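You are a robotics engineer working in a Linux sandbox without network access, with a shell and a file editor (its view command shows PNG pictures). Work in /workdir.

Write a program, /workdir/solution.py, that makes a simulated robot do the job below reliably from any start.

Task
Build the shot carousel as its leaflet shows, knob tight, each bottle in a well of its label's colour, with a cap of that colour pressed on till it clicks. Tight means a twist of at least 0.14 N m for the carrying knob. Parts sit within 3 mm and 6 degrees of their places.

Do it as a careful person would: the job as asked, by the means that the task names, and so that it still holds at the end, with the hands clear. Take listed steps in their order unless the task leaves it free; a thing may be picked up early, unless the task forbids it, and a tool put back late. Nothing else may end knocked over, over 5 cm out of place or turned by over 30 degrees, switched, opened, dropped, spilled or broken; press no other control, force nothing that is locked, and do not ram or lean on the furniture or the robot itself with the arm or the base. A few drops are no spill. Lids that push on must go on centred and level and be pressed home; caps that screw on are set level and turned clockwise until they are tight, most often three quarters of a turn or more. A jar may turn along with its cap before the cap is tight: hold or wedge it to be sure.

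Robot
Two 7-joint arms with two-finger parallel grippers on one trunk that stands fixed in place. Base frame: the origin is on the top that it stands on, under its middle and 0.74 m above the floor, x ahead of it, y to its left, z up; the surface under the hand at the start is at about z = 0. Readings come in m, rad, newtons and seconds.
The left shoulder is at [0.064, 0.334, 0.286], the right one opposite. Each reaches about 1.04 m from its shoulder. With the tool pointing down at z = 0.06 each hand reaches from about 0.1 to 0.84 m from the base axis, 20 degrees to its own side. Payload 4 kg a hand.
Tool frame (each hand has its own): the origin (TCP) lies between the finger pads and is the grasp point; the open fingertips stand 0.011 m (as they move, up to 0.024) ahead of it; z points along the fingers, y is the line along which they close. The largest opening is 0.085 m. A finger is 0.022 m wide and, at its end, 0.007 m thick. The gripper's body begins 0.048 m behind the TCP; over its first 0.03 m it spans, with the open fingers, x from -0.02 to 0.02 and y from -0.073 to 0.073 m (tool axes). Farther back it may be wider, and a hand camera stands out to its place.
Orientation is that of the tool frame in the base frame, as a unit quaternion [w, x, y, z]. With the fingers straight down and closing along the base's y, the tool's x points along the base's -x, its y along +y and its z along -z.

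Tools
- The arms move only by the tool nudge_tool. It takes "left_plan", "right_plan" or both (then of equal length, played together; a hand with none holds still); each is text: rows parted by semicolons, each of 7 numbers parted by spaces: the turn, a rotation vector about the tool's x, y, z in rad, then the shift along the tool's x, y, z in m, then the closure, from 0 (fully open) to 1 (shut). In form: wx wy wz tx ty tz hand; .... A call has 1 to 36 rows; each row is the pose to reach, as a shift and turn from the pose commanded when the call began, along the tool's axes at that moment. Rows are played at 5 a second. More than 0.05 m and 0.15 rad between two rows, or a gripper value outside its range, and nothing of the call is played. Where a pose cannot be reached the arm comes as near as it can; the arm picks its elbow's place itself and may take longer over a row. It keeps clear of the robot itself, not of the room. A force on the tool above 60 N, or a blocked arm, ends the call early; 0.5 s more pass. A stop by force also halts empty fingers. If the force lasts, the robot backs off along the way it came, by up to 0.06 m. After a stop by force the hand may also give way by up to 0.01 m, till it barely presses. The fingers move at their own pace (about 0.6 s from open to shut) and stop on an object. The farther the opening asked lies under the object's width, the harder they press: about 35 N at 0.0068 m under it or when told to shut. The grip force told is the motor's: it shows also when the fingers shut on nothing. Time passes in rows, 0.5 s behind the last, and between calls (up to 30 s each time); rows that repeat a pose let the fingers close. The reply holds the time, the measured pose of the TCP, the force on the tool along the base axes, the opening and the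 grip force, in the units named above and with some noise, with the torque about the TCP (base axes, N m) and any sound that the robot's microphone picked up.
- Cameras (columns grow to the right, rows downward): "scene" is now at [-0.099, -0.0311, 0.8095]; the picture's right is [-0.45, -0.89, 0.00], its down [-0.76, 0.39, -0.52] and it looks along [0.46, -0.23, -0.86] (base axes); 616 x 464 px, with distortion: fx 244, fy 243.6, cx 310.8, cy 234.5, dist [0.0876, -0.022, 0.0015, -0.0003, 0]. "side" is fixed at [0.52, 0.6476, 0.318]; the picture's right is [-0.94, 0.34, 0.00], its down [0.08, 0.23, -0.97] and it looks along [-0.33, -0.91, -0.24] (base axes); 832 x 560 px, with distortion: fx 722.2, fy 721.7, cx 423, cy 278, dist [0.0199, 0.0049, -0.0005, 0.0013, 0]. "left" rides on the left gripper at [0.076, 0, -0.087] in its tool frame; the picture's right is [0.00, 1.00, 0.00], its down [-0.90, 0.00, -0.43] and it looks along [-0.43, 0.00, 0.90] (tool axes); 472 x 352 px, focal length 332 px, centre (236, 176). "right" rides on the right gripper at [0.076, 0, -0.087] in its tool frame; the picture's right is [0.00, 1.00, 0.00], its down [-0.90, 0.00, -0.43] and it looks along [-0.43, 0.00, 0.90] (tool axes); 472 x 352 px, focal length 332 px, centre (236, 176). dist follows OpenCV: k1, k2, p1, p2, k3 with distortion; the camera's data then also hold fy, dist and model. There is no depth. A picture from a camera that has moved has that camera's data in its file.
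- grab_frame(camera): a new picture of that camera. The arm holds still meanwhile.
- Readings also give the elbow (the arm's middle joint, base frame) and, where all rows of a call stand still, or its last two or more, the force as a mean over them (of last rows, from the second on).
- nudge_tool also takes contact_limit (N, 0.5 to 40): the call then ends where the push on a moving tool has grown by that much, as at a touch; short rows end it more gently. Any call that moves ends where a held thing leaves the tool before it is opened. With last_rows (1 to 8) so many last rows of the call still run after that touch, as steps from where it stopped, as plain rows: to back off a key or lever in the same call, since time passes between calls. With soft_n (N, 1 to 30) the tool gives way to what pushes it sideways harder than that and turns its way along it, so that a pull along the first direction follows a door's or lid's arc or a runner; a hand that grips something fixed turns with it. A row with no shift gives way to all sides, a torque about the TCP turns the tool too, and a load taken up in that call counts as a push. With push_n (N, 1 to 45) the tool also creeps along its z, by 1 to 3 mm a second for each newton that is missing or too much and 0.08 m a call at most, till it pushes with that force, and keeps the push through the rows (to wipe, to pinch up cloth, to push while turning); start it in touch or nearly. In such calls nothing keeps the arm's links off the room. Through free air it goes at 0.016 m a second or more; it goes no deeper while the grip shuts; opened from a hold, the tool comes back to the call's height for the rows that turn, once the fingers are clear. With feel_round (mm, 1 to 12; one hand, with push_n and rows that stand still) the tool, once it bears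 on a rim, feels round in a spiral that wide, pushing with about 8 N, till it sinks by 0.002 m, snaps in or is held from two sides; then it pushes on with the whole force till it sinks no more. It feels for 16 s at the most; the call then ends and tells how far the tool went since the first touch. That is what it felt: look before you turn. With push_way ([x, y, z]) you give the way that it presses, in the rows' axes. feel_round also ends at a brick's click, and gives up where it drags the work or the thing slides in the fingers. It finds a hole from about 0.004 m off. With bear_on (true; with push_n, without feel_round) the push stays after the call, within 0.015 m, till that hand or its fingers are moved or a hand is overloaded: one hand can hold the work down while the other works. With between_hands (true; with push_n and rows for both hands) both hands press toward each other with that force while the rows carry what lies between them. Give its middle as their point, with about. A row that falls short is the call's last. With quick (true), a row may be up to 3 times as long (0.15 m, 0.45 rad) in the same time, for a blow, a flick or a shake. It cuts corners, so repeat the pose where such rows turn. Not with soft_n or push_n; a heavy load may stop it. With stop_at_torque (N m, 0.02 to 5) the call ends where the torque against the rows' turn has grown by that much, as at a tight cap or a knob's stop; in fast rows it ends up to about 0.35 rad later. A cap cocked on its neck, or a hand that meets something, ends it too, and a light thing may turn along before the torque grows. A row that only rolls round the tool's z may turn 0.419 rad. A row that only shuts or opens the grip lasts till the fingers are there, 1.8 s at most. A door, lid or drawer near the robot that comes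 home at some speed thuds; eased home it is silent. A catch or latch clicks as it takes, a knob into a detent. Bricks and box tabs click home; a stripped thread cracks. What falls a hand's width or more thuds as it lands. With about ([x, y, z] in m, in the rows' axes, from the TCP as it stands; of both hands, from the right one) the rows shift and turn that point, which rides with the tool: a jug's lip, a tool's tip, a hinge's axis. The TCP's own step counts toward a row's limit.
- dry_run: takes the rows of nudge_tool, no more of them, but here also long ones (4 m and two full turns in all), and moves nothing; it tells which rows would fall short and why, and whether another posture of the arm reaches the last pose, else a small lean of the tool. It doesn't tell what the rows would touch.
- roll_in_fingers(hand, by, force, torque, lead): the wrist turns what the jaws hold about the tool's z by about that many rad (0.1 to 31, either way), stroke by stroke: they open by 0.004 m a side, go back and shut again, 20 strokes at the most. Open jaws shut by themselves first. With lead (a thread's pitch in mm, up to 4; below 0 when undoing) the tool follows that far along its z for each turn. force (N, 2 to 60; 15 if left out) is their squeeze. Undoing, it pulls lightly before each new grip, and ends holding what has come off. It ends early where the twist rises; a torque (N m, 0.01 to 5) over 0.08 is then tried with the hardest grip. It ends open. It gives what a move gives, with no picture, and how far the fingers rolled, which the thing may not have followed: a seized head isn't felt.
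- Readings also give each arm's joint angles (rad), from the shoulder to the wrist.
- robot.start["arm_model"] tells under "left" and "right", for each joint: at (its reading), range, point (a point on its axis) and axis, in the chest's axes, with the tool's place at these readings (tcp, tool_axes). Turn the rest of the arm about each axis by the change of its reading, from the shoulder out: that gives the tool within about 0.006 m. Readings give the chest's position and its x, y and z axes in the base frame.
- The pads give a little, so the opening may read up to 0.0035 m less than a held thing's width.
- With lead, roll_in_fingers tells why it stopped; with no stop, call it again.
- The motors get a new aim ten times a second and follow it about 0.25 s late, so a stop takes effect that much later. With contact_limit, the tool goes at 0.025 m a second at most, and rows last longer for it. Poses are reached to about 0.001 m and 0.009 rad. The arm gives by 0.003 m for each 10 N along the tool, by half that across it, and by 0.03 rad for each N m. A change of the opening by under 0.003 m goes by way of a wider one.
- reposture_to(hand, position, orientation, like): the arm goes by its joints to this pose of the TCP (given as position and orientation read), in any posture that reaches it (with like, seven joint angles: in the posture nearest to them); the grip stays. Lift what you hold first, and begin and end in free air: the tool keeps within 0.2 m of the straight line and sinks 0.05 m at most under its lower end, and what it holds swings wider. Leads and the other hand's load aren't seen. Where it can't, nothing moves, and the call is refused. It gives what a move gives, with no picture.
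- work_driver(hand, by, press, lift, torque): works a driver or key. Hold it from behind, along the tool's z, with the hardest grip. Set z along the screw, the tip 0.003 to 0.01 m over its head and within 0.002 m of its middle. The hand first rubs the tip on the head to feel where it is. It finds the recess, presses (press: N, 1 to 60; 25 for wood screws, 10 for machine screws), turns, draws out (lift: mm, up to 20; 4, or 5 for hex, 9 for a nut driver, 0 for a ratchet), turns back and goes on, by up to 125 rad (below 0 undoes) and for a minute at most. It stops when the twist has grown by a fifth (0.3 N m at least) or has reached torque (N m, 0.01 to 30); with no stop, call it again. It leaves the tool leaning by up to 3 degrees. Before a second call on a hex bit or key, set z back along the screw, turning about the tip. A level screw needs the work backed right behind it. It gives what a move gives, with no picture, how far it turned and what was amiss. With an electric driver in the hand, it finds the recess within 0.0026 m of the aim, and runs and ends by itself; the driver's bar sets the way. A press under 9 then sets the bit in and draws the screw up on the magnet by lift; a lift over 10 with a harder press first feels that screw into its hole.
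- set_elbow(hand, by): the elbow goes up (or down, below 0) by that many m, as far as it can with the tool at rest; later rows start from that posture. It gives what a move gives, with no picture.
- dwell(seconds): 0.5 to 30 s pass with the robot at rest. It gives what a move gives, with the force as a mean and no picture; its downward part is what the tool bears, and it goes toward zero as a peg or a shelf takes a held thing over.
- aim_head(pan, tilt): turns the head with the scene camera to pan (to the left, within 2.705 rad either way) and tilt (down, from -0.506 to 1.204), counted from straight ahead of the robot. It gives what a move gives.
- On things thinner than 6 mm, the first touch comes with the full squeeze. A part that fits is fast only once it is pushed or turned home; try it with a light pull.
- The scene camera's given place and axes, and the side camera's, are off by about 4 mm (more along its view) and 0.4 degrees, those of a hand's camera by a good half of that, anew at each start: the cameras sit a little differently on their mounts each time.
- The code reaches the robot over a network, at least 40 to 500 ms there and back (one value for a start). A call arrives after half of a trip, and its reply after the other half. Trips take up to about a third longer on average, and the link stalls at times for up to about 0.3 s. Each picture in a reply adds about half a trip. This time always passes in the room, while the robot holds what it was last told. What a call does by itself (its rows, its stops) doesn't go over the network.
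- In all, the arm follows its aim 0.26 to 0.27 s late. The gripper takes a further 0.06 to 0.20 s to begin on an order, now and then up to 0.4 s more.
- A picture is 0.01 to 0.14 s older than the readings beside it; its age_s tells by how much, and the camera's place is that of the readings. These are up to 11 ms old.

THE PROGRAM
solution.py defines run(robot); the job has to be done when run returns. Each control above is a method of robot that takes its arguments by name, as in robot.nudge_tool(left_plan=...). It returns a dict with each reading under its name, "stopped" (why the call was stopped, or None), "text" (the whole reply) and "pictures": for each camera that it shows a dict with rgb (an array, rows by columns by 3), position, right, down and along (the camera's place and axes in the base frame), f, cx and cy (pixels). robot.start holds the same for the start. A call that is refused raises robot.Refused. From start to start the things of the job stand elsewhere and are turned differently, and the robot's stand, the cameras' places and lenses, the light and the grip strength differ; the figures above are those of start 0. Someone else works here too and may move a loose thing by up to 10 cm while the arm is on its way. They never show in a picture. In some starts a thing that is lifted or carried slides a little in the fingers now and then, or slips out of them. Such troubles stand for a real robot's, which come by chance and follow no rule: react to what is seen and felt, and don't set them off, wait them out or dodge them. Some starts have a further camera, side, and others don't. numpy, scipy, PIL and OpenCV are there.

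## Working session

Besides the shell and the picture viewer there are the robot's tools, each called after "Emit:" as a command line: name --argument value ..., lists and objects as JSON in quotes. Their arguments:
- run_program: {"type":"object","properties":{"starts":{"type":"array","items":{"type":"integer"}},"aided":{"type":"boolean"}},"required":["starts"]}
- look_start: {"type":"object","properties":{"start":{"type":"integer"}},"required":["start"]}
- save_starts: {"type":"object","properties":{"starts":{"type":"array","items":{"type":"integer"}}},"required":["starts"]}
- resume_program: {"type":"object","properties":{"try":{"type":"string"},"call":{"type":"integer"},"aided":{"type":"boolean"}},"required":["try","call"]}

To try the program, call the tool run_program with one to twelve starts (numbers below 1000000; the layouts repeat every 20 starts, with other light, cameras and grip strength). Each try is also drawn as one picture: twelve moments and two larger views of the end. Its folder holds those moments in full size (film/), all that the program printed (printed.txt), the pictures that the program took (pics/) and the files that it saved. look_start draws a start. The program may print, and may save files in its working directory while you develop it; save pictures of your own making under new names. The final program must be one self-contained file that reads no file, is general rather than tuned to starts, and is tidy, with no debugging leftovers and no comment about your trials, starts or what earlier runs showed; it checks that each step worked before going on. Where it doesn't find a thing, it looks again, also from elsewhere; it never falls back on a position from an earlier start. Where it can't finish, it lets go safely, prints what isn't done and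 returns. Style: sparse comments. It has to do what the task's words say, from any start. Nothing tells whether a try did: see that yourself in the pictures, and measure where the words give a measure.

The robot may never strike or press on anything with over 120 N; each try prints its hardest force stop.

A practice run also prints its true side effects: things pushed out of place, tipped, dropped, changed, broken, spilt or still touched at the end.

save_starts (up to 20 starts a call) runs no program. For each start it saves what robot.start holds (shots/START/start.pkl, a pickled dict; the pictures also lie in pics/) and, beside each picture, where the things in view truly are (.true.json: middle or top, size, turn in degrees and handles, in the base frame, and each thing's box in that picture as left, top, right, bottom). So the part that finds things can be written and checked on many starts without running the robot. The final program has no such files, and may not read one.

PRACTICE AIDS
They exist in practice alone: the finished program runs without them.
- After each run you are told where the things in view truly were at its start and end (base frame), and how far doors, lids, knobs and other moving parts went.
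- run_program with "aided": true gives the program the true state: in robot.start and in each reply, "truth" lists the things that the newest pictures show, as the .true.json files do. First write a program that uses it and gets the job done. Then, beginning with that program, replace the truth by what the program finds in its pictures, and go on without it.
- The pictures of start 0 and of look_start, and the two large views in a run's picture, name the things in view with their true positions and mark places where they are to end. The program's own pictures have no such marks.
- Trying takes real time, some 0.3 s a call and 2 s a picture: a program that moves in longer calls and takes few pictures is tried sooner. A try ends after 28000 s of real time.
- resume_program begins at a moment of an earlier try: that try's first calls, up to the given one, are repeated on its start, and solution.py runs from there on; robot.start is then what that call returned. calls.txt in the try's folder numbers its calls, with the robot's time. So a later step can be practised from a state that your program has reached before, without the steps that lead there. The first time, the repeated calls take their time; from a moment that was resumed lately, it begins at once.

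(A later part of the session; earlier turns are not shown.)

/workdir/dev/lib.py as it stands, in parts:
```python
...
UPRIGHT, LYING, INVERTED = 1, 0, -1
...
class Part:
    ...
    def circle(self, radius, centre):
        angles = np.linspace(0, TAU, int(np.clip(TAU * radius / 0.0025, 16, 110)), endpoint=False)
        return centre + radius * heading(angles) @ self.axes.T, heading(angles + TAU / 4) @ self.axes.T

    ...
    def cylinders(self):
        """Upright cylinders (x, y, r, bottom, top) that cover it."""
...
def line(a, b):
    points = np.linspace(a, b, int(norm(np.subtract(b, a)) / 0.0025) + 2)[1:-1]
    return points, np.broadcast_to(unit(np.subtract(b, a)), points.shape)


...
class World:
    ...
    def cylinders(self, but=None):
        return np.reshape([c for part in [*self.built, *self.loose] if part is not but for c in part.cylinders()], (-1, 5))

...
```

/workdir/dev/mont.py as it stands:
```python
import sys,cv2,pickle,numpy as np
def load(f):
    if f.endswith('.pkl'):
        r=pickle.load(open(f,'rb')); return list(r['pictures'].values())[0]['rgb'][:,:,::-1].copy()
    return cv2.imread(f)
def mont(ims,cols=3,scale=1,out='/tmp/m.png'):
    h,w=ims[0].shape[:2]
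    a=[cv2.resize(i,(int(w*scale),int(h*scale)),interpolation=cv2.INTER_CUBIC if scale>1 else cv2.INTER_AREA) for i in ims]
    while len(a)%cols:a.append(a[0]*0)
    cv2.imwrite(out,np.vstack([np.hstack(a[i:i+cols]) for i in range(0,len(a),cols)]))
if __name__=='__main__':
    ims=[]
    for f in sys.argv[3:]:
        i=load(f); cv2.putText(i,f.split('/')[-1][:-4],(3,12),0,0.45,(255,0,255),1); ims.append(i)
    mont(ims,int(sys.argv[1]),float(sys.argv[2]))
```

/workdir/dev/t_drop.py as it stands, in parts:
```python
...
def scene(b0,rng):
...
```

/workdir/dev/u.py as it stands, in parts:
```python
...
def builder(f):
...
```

```bash
cd /workdir && cat src/c_vision.py
```

```text
# ---------------------------------------------------------------- seeing

def sample(image, pixels):
    grid = pixels.astype(np.float32).reshape(len(pixels), -1, 2)
    return cv2.remap(image, grid, None, cv2.INTER_LINEAR).reshape(pixels.shape[:-1] + image.shape[2:])


def level_grid(xs, ys, z):
    return np.stack(np.broadcast_arrays(xs[:, None], ys[None, :], z), axis=-1)


def edge_field(image):
    """Cosine and sine of twice the edge normal's angle, fading where the contrast is faint."""
    gx, gy = (cv2.Scharr(image, cv2.CV_32F, *order, scale=1 / 32) for order in ((1, 0), (0, 1)))
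    xx, yy, xy = (np.einsum("ijk,ijk->ij", a, b) for a, b in ((gx, gx), (gy, gy), (gx, gy)))
    strongest = cv2.dilate(xx + yy, np.ones((3, 3)))
    return np.dstack([xx - yy, 2 * xy]) / (0.5 * (xx + yy + strongest) + 12)[..., None]


def doubled(normals):
    x, y = np.moveaxis(normals, -1, 0)
    return np.stack([x * x - y * y, 2 * x * y], axis=-1)


class View:
    """A picture with its camera."""

    def __init__(self, picture):
        rgb = np.asarray(picture["rgb"], np.float32)
        self.log = np.log(rgb + 8)
        mix = np.array([[0.3, 0.55, 0.15], [1.2, -1.2, 0], [0.45, 0.45, -0.9]], np.float32)
        self.tones = cv2.GaussianBlur(rgb @ mix.T, (0, 0), 0.7)
        self.edges = edge_field(self.tones)
        self.eye = np.array(picture["position"], float)
        self.axes = np.array([picture["right"], picture["down"], picture["along"]], float)
        self.focal = np.array([picture["f"], picture.get("fy", picture["f"])])
        self.centre = np.array([picture["cx"], picture["cy"]]) - 0.5
        self.dist = np.array(picture.get("dist", np.zeros(5)), float)

    def project(self, points):
        q = (points - self.eye) @ self.axes.T
        flat = np.clip(q[..., :2] / np.maximum(q[..., 2:], 1e-4), -1.5, 1.5)
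        if self.dist.any():
            x, y = np.moveaxis(flat, -1, 0)
            k1, k2, p1, p2, k3 = self.dist
            r = x * x + y * y
            gain = 1 + r * (k1 + r * (k2 + r * k3))
            flat = np.stack([x * gain + 2 * p1 * x * y + p2 * (r + 2 * x * x),
                             y * gain + p1 * (r + 2 * y * y) + 2 * p2 * x * y], axis=-1)
        return flat * self.focal + self.centre


class HandView(View):
    """A picture from a gripper. Its tint is lightness, hue and saturation, counted from the table's."""

    def __init__(self, picture, hand, tool, width, mount):
        super().__init__(picture)
        self.hand, self.tool, self.width = hand, tool, width
        self.given = self.eye, self.axes
        self.remount(mount)
        self.fingers = np.zeros(self.log.shape[:2], np.float32)
        for side in (-1, 1):
            for sections in FINGER_SHAPE:
                corners = [(x, side * (width / 2 + out), tip_reach(width) - back)
                           for back, half, *outs in sections for x in (-half, half) for out in outs]
                pixels = self.project(tool[0] + np.array(corners) @ tool[1].T)
                cv2.fillConvexPoly(self.fingers, cv2.convexHull(pixels.round().astype(np.int32)), 1)
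        self.fingers = cv2.dilate(self.fingers, np.ones((5, 5)))
        tint = self.log @ np.array([[0.3, 0.55, 0.15], [1, -1.25, 0.25], [0, 1, -1]], np.float32).T
        woody = (abs(tint - WOOD) < [0.7, 0.12, 0.16]).all(axis=-1) & (self.fingers == 0)
        self.tint = tint - (np.median(tint[woody], axis=0) if woody.mean() > 0.05 else WOOD)

    def remount(self, mount):
        """Mount is the camera's shift and turn from its given place, in its own axes."""
        eye, axes = self.given
        self.eye, self.axes = eye + mount[:3] @ axes, turn(mount[3:]) @ axes

    def shows(self, points, parts):
        """Which points are in the picture, with neither a finger nor one of the parts before them."""
        pixels = self.project(points)
        seen = ((pixels > 3) & (pixels < np.array(self.fingers.shape[::-1]) - 4)).all(axis=-1)
        seen &= (sample(self.fingers, pixels) < 0.5) | (abs((points - self.tool[0]) @ self.tool[1][:, 1]) < self.width / 2)
        rays = unit(self.eye - points)
        for part in parts:
            size = np.hypot(part.kind.radius, part.kind.height / 2)
            nearest = np.einsum("ij,ij->i", part.middle - points, rays)
            near = np.flatnonzero(seen & (norm(points + nearest[:, None] * rays - part.middle) < size))
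            steps = np.maximum(nearest[near, None] - size, 0) + np.arange(0.001, 2 * size, 0.003)
            seen[near] = ~part.contains(points[near, None] + steps[..., None] * rays[near, None]).any(axis=1)
        return seen


def slide(direction, reach):
    return np.r_[np.multiply(direction, reach), 0, 0, 0]


def spin(axis, pivot, reach):
    return reach * np.r_[np.cross(pivot, axis), axis]


def level_slides(reach):
    return [slide([1, 0, 0], reach), slide([0, 1, 0], reach)]


class Contour:
    """Model edges laid over a picture. Freedoms are slides and spins, scaled to how far they may go."""

    def __init__(self, view, runs, parts, freedoms):
        points, tangents = (np.vstack(v) for v in zip(*runs))
        seen = view.shows(points, parts)
        self.view, self.freedoms, self.count = view, np.array(freedoms), seen.sum()
        points, tangents = points[seen], tangents[seen]
        self.pixels = view.project(points)
        self.normals = unit(view.project(points + 1e-4 * tangents) - self.pixels)[:, ::-1] * [1, -1]
        self.flow = np.array([view.project(points + 0.01 * (f[:3] + np.cross(f[3:], points))) - self.pixels for f in freedoms]) * 100

    def motion(self, amounts):
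        twist = amounts @ self.freedoms
        return turn(twist[3:] / 2) @ twist[:3], turn(twist[3:])

    def search(self):
        sizes = np.sqrt((self.flow ** 2).sum(axis=2).mean(axis=1))
        counts = np.minimum(sizes / 1.2, 16)
        counts *= min(1, (9000 / np.prod(2 * counts + 1)) ** (1 / len(counts)))
        ticks = [np.arange(-n, n + 1) / max(n, 1) for n in counts.round()]
        grid = np.stack(np.meshgrid(*ticks), axis=-1).reshape(-1, len(ticks))
        some = slice(None, None, 1 + self.count // 250)
        field_ = sample(self.view.edges, self.pixels[some] + np.tensordot(grid, self.flow[:, some], 1))
        scores = np.einsum("gij,ij->g", field_, doubled(self.normals[some])) / field_.shape[1]
        return self.motion(grid[np.argmax(scores - 0.02 * norm(grid))])

    def matches(self, window):
        """Offset to the picture's edge along each normal, and how much that edge counts."""
        offsets = np.arange(-window - 1, window + 1.01, 0.5)
        tones = sample(self.view.tones, self.pixels[:, None] + offsets[:, None] * self.normals[:, None])
        slope = norm(tones[:, 2:] - tones[:, :-2])
        crests = (slope[:, 1:-1] >= slope[:, :-2]) & (slope[:, 1:-1] > slope[:, 2:])
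        best = np.argmax(crests * slope[:, 1:-1] * np.exp(-(offsets[2:-2] / window) ** 2), axis=1)
        before, at, after = (slope[np.arange(self.count), best + i] for i in range(3))
        found = offsets[best + 2] + np.clip(0.25 * (after - before) / np.maximum(2 * at - before - after, 1e-6), -0.25, 0.25)
        agreement = (sample(self.view.edges, self.pixels + found[:, None] * self.normals) * doubled(self.normals)).sum(axis=1)
        return found, np.maximum(agreement, 0) * crests.any(axis=1)

    def step(self, window):
        found, weight = self.matches(window)
        slopes = (self.flow * self.normals).sum(axis=2).T
        amounts = np.zeros(len(self.freedoms))
        for scale in (window, 1.0, 0.6):
            weighted = slopes.T * weight / (1 + ((found - slopes @ amounts) / scale) ** 2)
            amounts = np.linalg.solve(weighted @ slopes + 4 * np.eye(len(amounts)), weighted @ found)
        return self.motion(amounts)

    def support(self):
        found, weight = self.matches(2)
        return np.mean(weight * np.exp(-(found / 1.3) ** 2))


def fit(view, part, freedoms, others=()):
    """Moves the part onto its edges. Returns it and how well the picture bears it out."""
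    for window in (None, 3, 2, 0):
        contour = Contour(view, part.outline(view.eye), [part, *others], freedoms)
        if contour.count < 20:
            return part, 0.0
        if window == 0:
            return part, contour.support()
        part = part.moved(*(contour.step(window) if window else contour.search()))


def find_slide(view, part):
    """Where a held part sits between the pads now, and how well the picture bears that out."""
    p, axes = view.tool
    pivot, hinge = p + 0.015 * axes[:, 2], axes[:, 1]
    ray = unit(pivot - view.eye)
    across = np.cross(hinge, ray)

    def fitted(seed, *freedoms):
        own_spin = [spin(seed.axes[:, 2], seed.p, 0.12)] * (seed.kind is TURNTABLE)
        return fit(view, seed, [*freedoms, *own_spin])

    still, support = fitted(part, slide(across, 0.7 * MM), slide(hinge, MM), slide(ray, MM))
    best = still, support + 0.04
    for tilt in (0, -0.2, 0.2, -0.4, 0.4):
        swing = turn(tilt * hinge)
        for drop in np.arange(-3, 14, 4) * MM:
            seed = still.moved(pivot - swing @ pivot - drop * UP, swing)
            seed, _ = fitted(seed, slide(across, 0.005), spin(hinge, pivot, 0.12), slide(ray, 0.002))
            result = fitted(seed, slide(across, MM), spin(hinge, pivot, 0.03), slide(ray, 0.002), slide(hinge, 0.7 * MM))
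            best = max(best, result, key=lambda result: result[1])
        if best[1] > part.kind.least_support + 0.05:
            break
    return best


def is_tinted(tint, colour):
    low, high = COLOURS[colour]
    return ((tint > low) & (tint < high)).all(axis=-1)


def has_colour(view, points, colour):
    return is_tinted(np.median(sample(view.tint, view.project(points)), axis=0), colour)


def wrong_colours(view, part, others):
    """How many of the part's visible patches have another colour than they should."""
    patches = [(points, view.shows(points, [part, *others]), colour) for points, colour in part.patches(view.eye) if len(points)]
    return sum(not has_colour(view, points[seen], colour) for points, seen, colour in patches if seen.sum() > max(8, len(seen) / 4))


def read_label(view, part):
    """A held bottle as the kind that its label shows from close by."""
    if part.kind not in BOTTLE.values():
        return part
    points = np.vstack([part.band(r, z, view.eye) for r, z in part.kind.flank_bands])
    if len(points) < 8 or (seen := view.shows(points, [part])).sum() < 8:
        return part
    return Part(BOTTLE["green" if has_colour(view, points[seen], "green") else "orange"], part.p, part.axes)


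def in_sight(view, part, others):
    """What share of the part's rim the picture would show; none, if it is seen too flatly or from too far."""
    radius, height = part.kind.rim
    ray = view.eye - part.middle
    if ray @ ray > ray[2]:
        return 0.0
    return view.shows(part.circle(0.85 * radius, part.middle if part.stance == LYING else part.point(height))[0], others).mean()


def right_way_round(view, part, others):
    """A cap turned so that its open end is where the picture shows a hollow."""
    facing = unit(view.eye - part.middle) @ part.axes[:, 2]
    if part.kind not in CAP.values() or abs(facing) < 0.3:
        return part
    edge, inside = (part.point(part.kind.height * (facing > 0)) + r * heading(YAWS) @ part.axes.T for r in (13.5 * MM, 10.3 * MM))
    seen = view.shows(edge, others) & view.shows(inside, others)
    darkening = (sample(view.tint, view.project(edge)) - sample(view.tint, view.project(inside)))[seen, 0]
    return part.flipped() if seen.mean() > 0.7 and (np.median(darkening) > 0.16) == (facing > 0) else part


def best_match(view, seeds, others, reach):
    """Of the seeds, each fitted within reach, the one that the picture bears out best, if any."""
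    fits = [fit(view, seed, level_slides(reach) + [spin(UP, seed.middle, 0.15)] * seed.has_heading, others) for seed in seeds]
    for part, support in sorted(fits, key=lambda result: -result[1]):
        lenience = np.clip(norm(view.eye - part.middle) / 0.28, 0.7, 0.85 if part.stance == LYING else 1)
        if support > lenience * part.kind.least_support:
            for angle in WELL_ANGLES if part.kind is TURNTABLE and view.shows(part.wells(WELL_TOP), []).sum() > 5 else [0.0]:
                if not wrong_colours(view, part.spun(angle), others):
                    return right_way_round(view, part.spun(angle), others)
    return None


def recognise(view, part, others, reach):
    """The part where the picture shows it, if it does so within reach."""
    spins = (0, -0.3, 0.3) if part.kind is TURNTABLE else (0,)
    return best_match(view, map(part.spun, spins), others, reach)


def top_view(view, z):
    """The picture laid out on the level plane at height z: the points, their spacing and the edges there."""
    above = max(view.eye[2] - z, 0.03)
    corners = np.array([[x, y, 1] for x in (-0.72, 0.72) for y in (-0.54, 0.54)]) @ view.axes
    spots = view.eye[:2] + corners[:, :2] * above / np.maximum(-corners[:, 2:], 0.5)
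    step = max(1.1 * above / view.focal[0], 0.6 * MM)
    points = level_grid(*(np.arange(low, high, step) for low, high in zip(spots.min(axis=0), spots.max(axis=0))), z)
    return points, step, edge_field(sample(view.tones, view.project(points)))


def kernel_offsets(reach):
    ticks = np.arange(-int(reach) - 2, int(reach) + 3)
    return np.dstack(np.meshgrid(ticks, ticks))


def peaks(score):
    i, j = np.nonzero((score > 0.22) & (score == cv2.dilate(score, np.ones((7, 7)))))
    order = np.argsort(-score[i, j])[:40]
    return i[order], j[order]


def find_rims(view, radius, z):
    """Middles of level circles of this radius at this height, the clearest first."""
    points, step, edges = top_view(view, z)
    offsets = kernel_offsets(radius / step)
    ring = np.exp(-((norm(offsets) - radius / step) / 0.7) ** 2)
    score = sum(cv2.filter2D(edges[..., i], -1, ring * doubled(unit(offsets))[..., i]) for i in (0, 1)) / ring.sum()
    return points[peaks(score)][:, :2]


def find_fallen(view, kind):
    """Yields parts of this kind as they might lie, going by pairs of straight flanks."""
    (_, low), (_, high) = max(zip(kind.profile, kind.profile[1:]), key=lambda ends: min(ends[0][0], ends[1][0]))
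    points, step, edges = top_view(view, kind.radius)
    half = (high - low) / 2 / step
    offsets = kernel_offsets(half)
    cells = np.dstack(np.indices(points.shape[:2])[::-1])
    angles, scores = np.arange(36) * np.pi / 36, []
    for along, across in zip(heading(angles), heading(angles + TAU / 4)):
        flank = np.exp(-(offsets @ across[1::-1] / 0.9) ** 2) * (abs(offsets @ along[1::-1]) < half)
        strength = cv2.filter2D(edges @ doubled(across[1::-1]), -1, flank / flank.sum())
        slant = np.hypot(1, (points - view.eye) @ across / (view.eye[2] - kind.radius))
        out = (slant * kind.radius / step)[..., None] * across[1::-1]
        sides = sample(strength, cells + out), sample(strength, cells - out)
        scores.append((2 * np.minimum(*sides) + np.maximum(*sides)) / 3)
    found = peaks(np.max(scores, axis=0) * is_tinted(sample(view.tint, view.project(points)), kind.flank_colour))
    for point, angle in zip(points[found], angles[np.argmax(scores, axis=0)[found]]):
        for axes in turn_z(angle + np.array([0, np.pi])) @ turn_y(TAU / 4):
            yield Part(kind, point - (low + high) / 2 * axes[:, 2], axes)


def find_mounts(views, parts):
    """Finds how the hands' cameras really sit, and where the parts are, so that all views agree."""
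    seen = []
    for view in views:
        found = {}
        for i, part in enumerate(parts):
            others = parts[:i] + parts[i + 1:]
            if in_sight(view, part, others) > 0.75 and (match := recognise(view, part, others, 0.008)):
                found[i] = view.project(match.middle)
        seen.append((list(found), np.reshape(list(found.values()), (-1, 2))))

    def unpack(x):
        shifts = np.c_[x[12:].reshape(-1, 2), np.zeros(len(parts))] * MM
        return dict(zip(HANDS, x[:12].reshape(2, 6) * MM)), shifts

    def errors(x):
        mounts, shifts = unpack(x)
        middles = [part.middle for part in parts] + shifts
        rows = [x[:12] / np.tile([3, 3, 4, 4, 4, 4], 2), x[12:] / 50]
        for view, (indices, pixels) in zip(views, seen):
            view.remount(mounts[view.hand])
            rows.append((view.project(middles[indices]) - pixels).ravel() / 0.5)
        return np.concatenate(rows)

    return unpack(least_squares(errors, np.zeros(12 + 2 * len(parts)), loss="soft_l1", max_nfev=40).x)


def find_room(views):
    """Finds where the wooden top ends at the two walls and at the leaflet."""
    step = 0.004
    xs, ys = np.arange(-0.04, 1.1, step), np.arange(-1.4, 0.8, step)
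    wood = np.zeros((len(xs), len(ys)), bool)
    for view in views:
        log = sample(view.log, view.project(level_grid(xs, ys, 0.0)))
        warmth = log[..., 1] - log[..., 2]
        near = (log[..., 0] > 2) & (xs[:, None] < 0.45) & (abs(ys) < 0.3)
        wood |= ndimage.binary_opening(warmth > 0.78 * np.median(warmth[near]), iterations=2)
    labels, count = ndimage.label(wood)
    wood = np.isin(labels, 1 + np.flatnonzero(ndimage.sum(wood, labels, range(1, count + 1)) * step ** 2 > 0.006))
    right = np.argmax(wood.sum(axis=0) * step > 0.06)
    back = len(xs) - 1 - np.argmax(wood.sum(axis=1)[::-1] * step > 0.08)
    ends = (np.roll(wood, 2, 0) & ~np.roll(wood, -2, 0))[:, right:right + int(0.85 / step)].sum(axis=1)
    front = np.argmax(ndimage.uniform_filter1d(ends * (abs(xs[back] - 0.21 - xs) < 0.06) * 1.0, 3))
    covered = ndimage.binary_opening(wood[front + 2:back].mean(axis=0) < 0.25, iterations=20)
    covered &= ~wood[front + 2:front + 5].any(axis=0) & (ys > ys[right] + 0.12)
    if ends[front] * step < 0.1 or not covered.any() or ys[right] > -0.38:
        return None
    return Room(ys[right], xs[back], xs[front], ys[np.argmax(covered)])
```

```bash
cd /workdir && cat dev/t_plan.py dev/t_drop.py dev/t_park.py dev/rec_job.py dev/build.sh dev/py dev/ed.py; ls dev
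```

```text
from u import *
from multiprocessing import Pool
from t_park import Fake
FULL={int(d.split('start')[1]):f for d,f in L('/workdir/dev/rec.pkl')[1].items()}; K={k.name:k for k in KINDS}
def setup(s):
    r=Fake(L(f'/workdir/shots/{s}/start.pkl')); b=Builder(r)
    b.space.room=find_room([View(r.start['pictures']['scene'])])
    for h in HANDS: b.park(h,b.ANYTHING)
    T=json.load(open(glob.glob(f'/workdir/shots/{s}/**/*scene.true.json',recursive=True)[0])); T=truth_parts(T['things'] if isinstance(T,dict) else T)
    if s in FULL: T=[Part(K[k],at_height(p,0.0)) for k,p in FULL[s]]
    w=b.world; w.loose={p:1 for p in T}; b.space.room.left=w.found(TURNTABLE)[0].p[1]+0.136; w.mount(w.found(FOOT)[0]); r.log.clear()
    b.picture=lambda:None
    return b
def take(b,g):
    b.approach(g); b.arms.move(g.hand,g.pose); del b.world.loose[g.part]; b.hold(g.part); b.origin=g.part; b.arms.move(g.hand,g.pose.shifted(g.lift))
def aside(b,parts):
    near=[o for p in parts for o in b.world.neighbours(p,.12)[:3]]
    g=next(filter(None,map(b.plan_aside,[parts,*([o] for o in near)])),None)
    if not g: raise Trouble('no aside')
    take(b,g); spots=b.free_spots(b.origin)
    for spot,yaw in islice(chain(b.releases(b.hand,b.held,b.origin,spots,True),b.releases(b.hand,b.held,b.origin,spots,False)),3):
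        if b.carry(spot+.11*UP,yaw): break
    else: raise Trouble('no carry')
    pose=rest_pose(b.held,spot,yaw); b.arms.move(b.hand,pose); q=carried(b.held,pose); b.world.loose[q]=1; b.held=None; b.withdraw()
    return f' [{"" if g.part in parts else "NB "}{g.hand[0]}{g.pose.pitch}>{pose.pitch:.1f} s{g.part.stance}>{q.stance}]'
def one(s):
    b=setup(s); w=b.world; t0=time.time(); out=f'{s}:'
    for kind in LEAFLET_ORDER:
        out+=' '+kind.name[:2].upper(); n=0
        while w.found(kind):
          try:
            n+=1
            if n>12: raise Trouble('loop')
            near=[p for p in w.neighbours(w.built[0],kind.radius+.008) if p.kind is not kind] if kind is TURNTABLE else []
            if near: out+=aside(b,near[:1]); continue
            g=b.plan_direct(w.found(kind))
            if not g: out+=aside(b,w.found(kind)); continue
            take(b,g); G=b.grips(g.hand,w.places(kind),g.pose.pitch,RELEASE_SLACK)
            p=next((x for x in G[:12:4] if b.carry(at_height(x.part.p,hover_height(x.part)),x.pose.yaw)),None)
            if not p: raise Trouble('no carry')
            b.arms.move(b.hand,p.pose); out+=f' {g.hand[0]}{g.pose.pitch or ""}'
            if kind is KNOB: out+=f'({b.free_turn(-1):.1f},{b.free_turn(1):.1f})'
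            b.held=None; w.mount(p.part); b.withdraw()
          except Trouble as e: return out+f' FAIL {e}'
    lg=b.robot.log
    return out+f' {time.time()-t0:.0f}s sim {b.robot.t:.0f} rp{sum("P" in x for x in lg)} x{lg.count("x")} ref{lg.count("REFUSED")}'
if __name__=='__main__':
    for o in Pool(2).imap(one,map(int,sys.argv[1:]) if sys.argv[1:] else range(20)): print(o)
from t_plan import *
import copy
def scene(b0,rng):
    b=copy.copy(b0); b=setup(b0) if isinstance(b0,int) else b
    w=b.world; order=[k for k in LEAFLET_ORDER for _ in range(len(w.found(k)))]; n=rng.choice([0,*range(2,len(order))])
    for i,k in enumerate(order[:n+1]):
        if k is TURNTABLE:
            for p in w.neighbours(w.built[0],k.radius+.008):
                if p.kind is not k: p.p=b.free_spots(p)[0]
        p=rng.choice(w.found(k)); del w.loose[p]
        if i<n: w.mount(rng.choice(w.places(k)).spun(rng.uniform(0,TAU)))
    while True:
        at=p.p+rng.normal(0,.035,3)+(w.built[0].p-p.p)*rng.uniform()*(rng.uniform()<.3)
        tilt=rng.choice([0,TAU/4,np.pi]) if 'cap' in k.name else 0 if k is RING else TAU/4
        q=Part(k,np.zeros(3),turn_z(rng.uniform(0,TAU))@turn_y(tilt)).put_on(at_height(at,0.0)); S=q.spheres()[:,:3]
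        if w.has_room(q) and b.space.room.distance(S).min()>-.008 and cylinder_distance(S,b.space.stands).min()>0 and at[0]>0: break
    w.loose={x:n for x,n in w.loose.items() if x.kind is not k or rng.uniform()<2}; w.loose[q]=9
    return b,q
def solve(b,q):
    w=b.world; out=''; rest=[p for p in w.loose if p is not q and p.kind is q.kind]
    try:
        for i in range(9):
            mine=[q] if q in w.loose else [p for p in w.loose if p.kind is q.kind][-1:]; q=mine[0]
            if b.plan_direct(mine): return 'ok  '+out
            out+=aside(b,mine)
        return 'LOOP'+out
    except Trouble as e: return f'FAIL{out} {e}'
def case(n):
    t0=time.time(); b,q=scene(n%20,np.random.default_rng(n)); sp=b.space; c=b.world.built[0].p
    d=f'{n} {q.kind.name} s{q.stance} {q.middle[:2].round(2)} car {norm((q.middle-c)[:2]):.2f} room {sp.room.distance(q.spot):.2f} stand {cylinder_distance(q.spot,sp.stands):.2f}'
    return solve(b,q)+f' | {d} {time.time()-t0:.0f}s'
if __name__=='__main__':
    N=eval(sys.argv[1]); R=[]
    for o in Pool(2).imap(case,N):
        R.append(o)
        if o[:2]!='ok' or len(sys.argv)>2: print(o,flush=True)
    print(sum(o[:2]=='ok' for o in R),'of',len(R),[int(o.split('| ')[1].split()[0]) for o in R if o[:2]!='ok'])
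from u import *
from kin import Kin,Rot
from multiprocessing import Pool
class Refused(Exception): pass
class Fake:
    Refused=Refused
    def __init__(s,start):
        s.start=start; s.k={h:Kin(start['arm_model'][h]) for h in HANDS}; s.q={h:np.array(start[h+'_joint angles']) for h in HANDS}; s.log=[]; s.w={h:OPEN for h in HANDS}; s.t=0
    def read(s):
        r={'stopped':None}
        for h in HANDS:
            p,R,P,_=s.k[h].fk(s.q[h]); x,y,z,w=Rot.from_matrix(R).as_quat()
            r.update({h+'_position':p,h+'_orientation':[w,x,y,z],h+'_width':s.w[h],h+'_joint angles':s.q[h],h+'_elbow':P[3]})
        return r
    def rows(s,k):
        h='left' if 'left_plan' in k else 'right'; rows=np.array([r.split() for r in k[h+'_plan'].split(';')],float); K=s.k[h]; q=s.q[h]; p,R,_,_=K.fk(q); last=np.zeros(7); bad=False
        for row in rows:
            for r in np.linspace(last,row,int(max(norm(row[:3]-last[:3])/.08,norm(row[3:6]-last[3:6])/.025))+2)[1:]:
                q,e=K.ik(q,p+R@r[3:6],R@turn(r[:3])); bad|=e>.004
            last=row
        return h,q,bad,rows
    def dry_run(s,**k):
        bad=s.rows(k)[2]; s.log+=['x']*int(bad); return {'text':'would fall short' if bad else ''}
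    def nudge_tool(s,**k):
        h,s.q[h],bad,rows=s.rows(k); s.w[h]=OPEN*(1-rows[-1,6]); s.t+=.2*len(rows)+.8; s.log.append(f'{h[0]}{len(rows)}'); return s.read()
    def reposture_to(s,hand,position,orientation,like):
        w,x,y,z=orientation; K=s.k[hand]; q,e=K.ik(np.array(like),np.array(position),Rot.from_quat([x,y,z,w]).as_matrix())
        P=np.array([K.fk(j)[0] for j in np.linspace(s.q[hand],q,20)]); dev=norm(P-np.linspace(P[0],P[-1],20)).max()
        if e>.004 or dev>.2 or P[:,2].min()<min(P[0,2],P[-1,2])-.05: s.log.append('REFUSED'); raise Refused()
        s.q[hand]=q; s.t+=7; s.log.append(f'{hand[0].upper()}P{dev*100:.0f}'); return s.read()
def one(n):
    r=Fake(L(f'shots/{n}/start.pkl')); b=Mover(r); b.space.room=find_room([View(r.start['pictures']['scene'])]); t0=time.time()
    if not b.space.room: return f'{n} noroom'
    try:
        for h in HANDS: b.park(h,Looker.ANYTHING)
    except Trouble as e: r.log.append(str(e))
    return f'{n} {time.time()-t0:.0f}s '+' '.join(r.log)
if __name__=='__main__':
    import os
    for o in Pool(2).imap(one,sorted(map(int,os.listdir('shots')))): print(o)


import pickle as _pk,time as _tm,sys as _sys
class _Rec:
    def __init__(s,robot):
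        s._r=robot; s.start=robot.start; s.Refused=robot.Refused; s.last=robot.start; s.n=0; s.f=open('log.txt','w')
    def __getattr__(s,name):
        f=getattr(s._r,name)
        def g(**k):
            fr=_sys._getframe(1); st=[]; b=None
            while fr:
                n=fr.f_code.co_name
                if isinstance(fr.f_locals.get('self'),Builder): b=fr.f_locals['self']
                if n not in ('call','play','follow','add'): st.append(n)
                fr=fr.f_back
            s.n+=1
            try: r=f(**k)
            except Exception as e:
                s.f.write(f'{s.n} {name} REFUSED {e} {k}\n'); s.f.flush(); raise
            h=k.get('hand') or ('left' if 'left_plan' in k else 'right' if 'right_plan' in k else b.hand)
            o=f"{s.n} {'/'.join(st[::-1][-4:])}"
            if 'left_position' in r:
                s.last=r
                if name!='dwell': s.f.write(f"{o} t{r['t']:.0f} {h[0]} {(np.array(r[h+'_position'])*1000).round(1).tolist()} E{(np.array(r[h+'_elbow'][:2])*1000).round().astype(int).tolist()} F{r[h+'_force']} Tz{r[h+'_wrist_torque'][2]} w{r[h+'_width']*1000:.1f} {r.get('heard') or ''} {(r['stopped'] or '').split('; the commanded')[0]}\n")
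            if name=='dry_run' and 'short' in r['text']: s.f.write(f"{o} {r['text']}\n")
            if name=='grab_frame':
                T=lambda p:(p.kind.name,p.p,p.axes)
                _pk.dump({**s.last,**r,'state':dict(loose=[(T(p),n) for p,n in b.world.loose.items()],built=[T(p) for p in b.world.built],held=b.held and T(b.held),mounts=b.world.mounts,room=b.space.room and vars(b.space.room),where=o,origin=b.origin and T(b.origin),knob=(b.knob_turned,b.knob_tight),closure=b.arms.closure)},open(f'g{s.n:04d}.pkl','wb'))
                s.f.write(f"{o} PIC held={b.held and (b.held.kind.name,(b.held.p*1000).round(1).tolist(),round(float(b.held.axes[0,2]),3))}\n")
            s.f.flush()
            return r
        return g
_run=run
_print=print
def run(robot):
    global print
    t0=_tm.time(); rec=_Rec(robot)
    def print(*a):
        _print(f'[{rec.n}]',*a); rec.f.write('### '+' '.join(map(str,a))+'\n')
    _run(rec); _print('real',round(_tm.time()-t0),'cpu',round(_tm.process_time()))
#!/bin/bash
cd /workdir; cat src/[a-y]_*.py > dev/lib.py; cat dev/lib.py $1 > solution.py
#!/bin/bash
cd /workdir; export OMP_NUM_THREADS=1 OPENBLAS_NUM_THREADS=1; cat src/[a-y]_*.py > dev/lib.py; PYTHONPATH=$PYTHONPATH:/workdir/dev python3 "$@"
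import glob
def F(k): return glob.glob(f'/workdir/src/{k}_*.py')[0]
def sub(k,a,b):
    f=F(k); s=open(f).read(); assert s.count(a)==1,(f,a,s.count(a)); open(f,'w').write(s.replace(a,b))
def between(k,a,z,b):
    f=F(k); s=open(f).read(); assert s.count(a)==1,(f,a,s.count(a)); i=s.index(a); j=s.index(z,i+1) if z else len(s); open(f,'w').write(s[:i]+b+s[j:])
__pycache__
base0.py
build.sh
cam0.py
drop_job.py
ed.py
kin.py
lg
lib.py
mont.py
py
rec.pkl
rec_job.py
resume_job.py
survey_job.py
t_drop.py
t_fallen.py
t_park.py
t_plan.py
t_slide.py
t_survey.py
u.py
```

```bash
cd /workdir && cat dev/u.py && cat > /tmp/dr.py <<'E'
from t_drop import *
def top(b,q,title):
    S=900; im=np.full((420,420,3),255,np.uint8); c=q.middle
    P=lambda x,y:(int(210-(y-c[1])*S),int(210-(x-c[0])*S))
    for x,y,r,z0,z1 in b.space.stands: cv2.circle(im,P(x,y),int(r*S),(0,0,0),2 if z0<.01 else 1)
    for p in [*b.world.built,*b.world.loose]:
        for x,y,r,z0,z1 in p.cylinders(): cv2.circle(im,P(x,y),int(r*S),(255,0,0) if p is q else (0,120,0) if p in b.world.built else (0,0,255),1)
    R=b.space.room
    cv2.line(im,P(-1,R.right),P(1,R.right),(0,0,0),2); cv2.line(im,P(R.leaflet_front,R.leaflet_right),P(R.leaflet_front,1),(0,0,0),2);cv2.line(im,P(-1,R.left),P(1,R.left),(150,150,150),1)
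    cv2.putText(im,title,(5,15),0,.5,(0,0,0)); return im
ims=[]
for n in [12,20,74,116,146,150,37,125,145]:
    b,q=scene(n%20,np.random.default_rng(n)); ims.append(top(b,q,f'{n} {q.kind.name} s{q.stance}'))
f=sorted(glob.glob('/workdir/runs/018_start35/g*.pkl'))
f=[x for x in f if int(x[-8:-4])>347][0]; b=builder(f)
q=[p for p in b.world.loose if p.stance==LYING][0]; ims.append(top(b,q,'real 35'))
mont(ims,4)
E
dev/py /tmp/dr.py
```

```text
import sys,pickle,glob,json,time
sys.path.insert(0,'/workdir/dev')
from lib import *
from mont import mont
np.set_printoptions(suppress=True,precision=4,linewidth=170)
L=lambda f:pickle.load(open(f,'rb'))
def toolof(r,h):
    if h+'_orientation' not in r:
        p=r['pictures'][h]; A=np.array([p['right'],p['down'],p['along']]); R=A.T@CAMERA_AXES
        R=Rotation.from_matrix(R).as_matrix()
        return p['position']-R@[0.0757,0,-0.0855],R
    w,x,y,z=r[h+'_orientation']; return np.array(r[h+'_position']),Rotation.from_quat([x,y,z,w]).as_matrix()
def draw(pic,pix,scale=2,col=(255,0,255),im=None):
    if im is None: im=cv2.resize(pic['rgb'][:,:,::-1].copy(),None,fx=scale,fy=scale,interpolation=cv2.INTER_CUBIC)
    for u in pix:
        cv2.circle(im,tuple((((u+0.5)*scale-0.5)*16).round().astype(int).tolist()),12,col,-1,cv2.LINE_AA,4)
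    return im
NAMES={'carousel foot':FOOT,'bearing ring':RING,'day turntable':TURNTABLE,'ginger shot bottle':BOTTLE['green'],'turmeric shot bottle':BOTTLE['orange'],'column sleeve':SLEEVE,'green shot cap':CAP['green'],'orange shot cap':CAP['orange'],'carrying knob':KNOB}
def truth_parts(truth):
    return [Part(NAMES[t['name']],at_height(t['centre'],t['foot_top_z'][0]),turn_z(np.radians(t['yaw']+(-90 if t['name']=='day turntable' else 0)))) for t in truth if t['name'] in NAMES]
def hv(r,mount=None,width=None):
    h=[k for k in r['pictures'] if k in HANDS][0]
    v=HandView(r['pictures'][h],h,toolof(r,h),width or r.get(h+'_width',OPEN),np.zeros(6) if mount is None else mount[h]); v.pic=r['pictures'][h]; return v
CAMERA_AXES = np.array([[0, 1, 0], [-0.90259, 0, -0.4305], [-0.4305, 0, 0.90259]])
def handpk(d): return [r for r in map(L,sorted(glob.glob(d+'/g*.pkl'))) if set(r['pictures'])&set(HANDS)]
def overlay(v,parts,scale=2,others=()):
    im=draw(v.pic,[],scale)
    for p in parts:
        c=Contour(v,p.outline(v.eye),[*parts,*others],level_slides(1)); im=draw(v.pic,c.pixels,scale,im=im)
    return im
def why(v,p,O):
    q,s=fit(v,p,level_slides(0.007)+([spin(UP,p.p,0.15)] if p.kind is TURNTABLE else []),O); out=f'{p.kind.name} sup {s:.2f} sight {in_sight(v,q,O):.2f}'
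    for pts,c in q.patches(v.eye):
        if len(pts)==0: continue
        pts=pts[v.shows(pts,[q,*O])]
        if len(pts)>8 and not has_colour(v,pts,c): out+=f' {c}:{np.median(sample(v.tint,v.project(pts)),axis=0).round(2)}'
    return out,q
def crop(v,q,size=230,ov=True,text=''):
    u=v.project(q.middle); h=int(max(q.kind.radius,q.kind.height/2)*1.3/norm(v.eye-q.middle)*332)+12
    im=np.pad(overlay(v,[q] if ov else [],3),((3*h,3*h),(3*h,3*h),(0,0))); x,y=np.clip(u.astype(int),0,[471,351])*3
    im=cv2.resize(im[y:y+6*h,x:x+6*h],(size,size),interpolation=cv2.INTER_AREA); cv2.putText(im,text,(2,12),0,0.45,(255,0,0),1); return im
KN={k.name:k for k in KINDS}
def state(f):
    r=L(f); s=r['state']; P=lambda t:Part(KN[t[0]],t[1],t[2])
    v=hv(r,s['mounts']); loose={P(t):n for t,n in s['loose']}; built=[P(t) for t in s['built']]
    held=[P(s['held']).moved(*v.tool)] if s['held'] else []
    return r,v,loose,built,held
class _R:
    def dry_run(s,**k): return {'text':''}
def builder(f):
    r=L(f); s=r['state']; n=int(f.split('_start')[1].split('/')[0]); R=_R()
    R.start=r.get('start') or L(f'/workdir/shots/{n%20}/start.pkl'); b=Builder(R); b.arms.reading=r
    P=lambda t:Part(KN[t[0]],t[1],t[2])
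    for h in HANDS: b.arms.aim[h]=b.arms.frame(h)
    b.space.room=s['room'] and Room(**s['room']); w=b.world; w.mounts=s['mounts']; w.loose={P(t):n for t,n in s['loose']}; w.built=[P(t) for t in s['built']]
    b.held=s['held'] and P(s['held']); h=[k for k in r['pictures'] if k in HANDS]
    if h: b.hand=h[0]; b.view=hv(r,s['mounts'])
    return b
```

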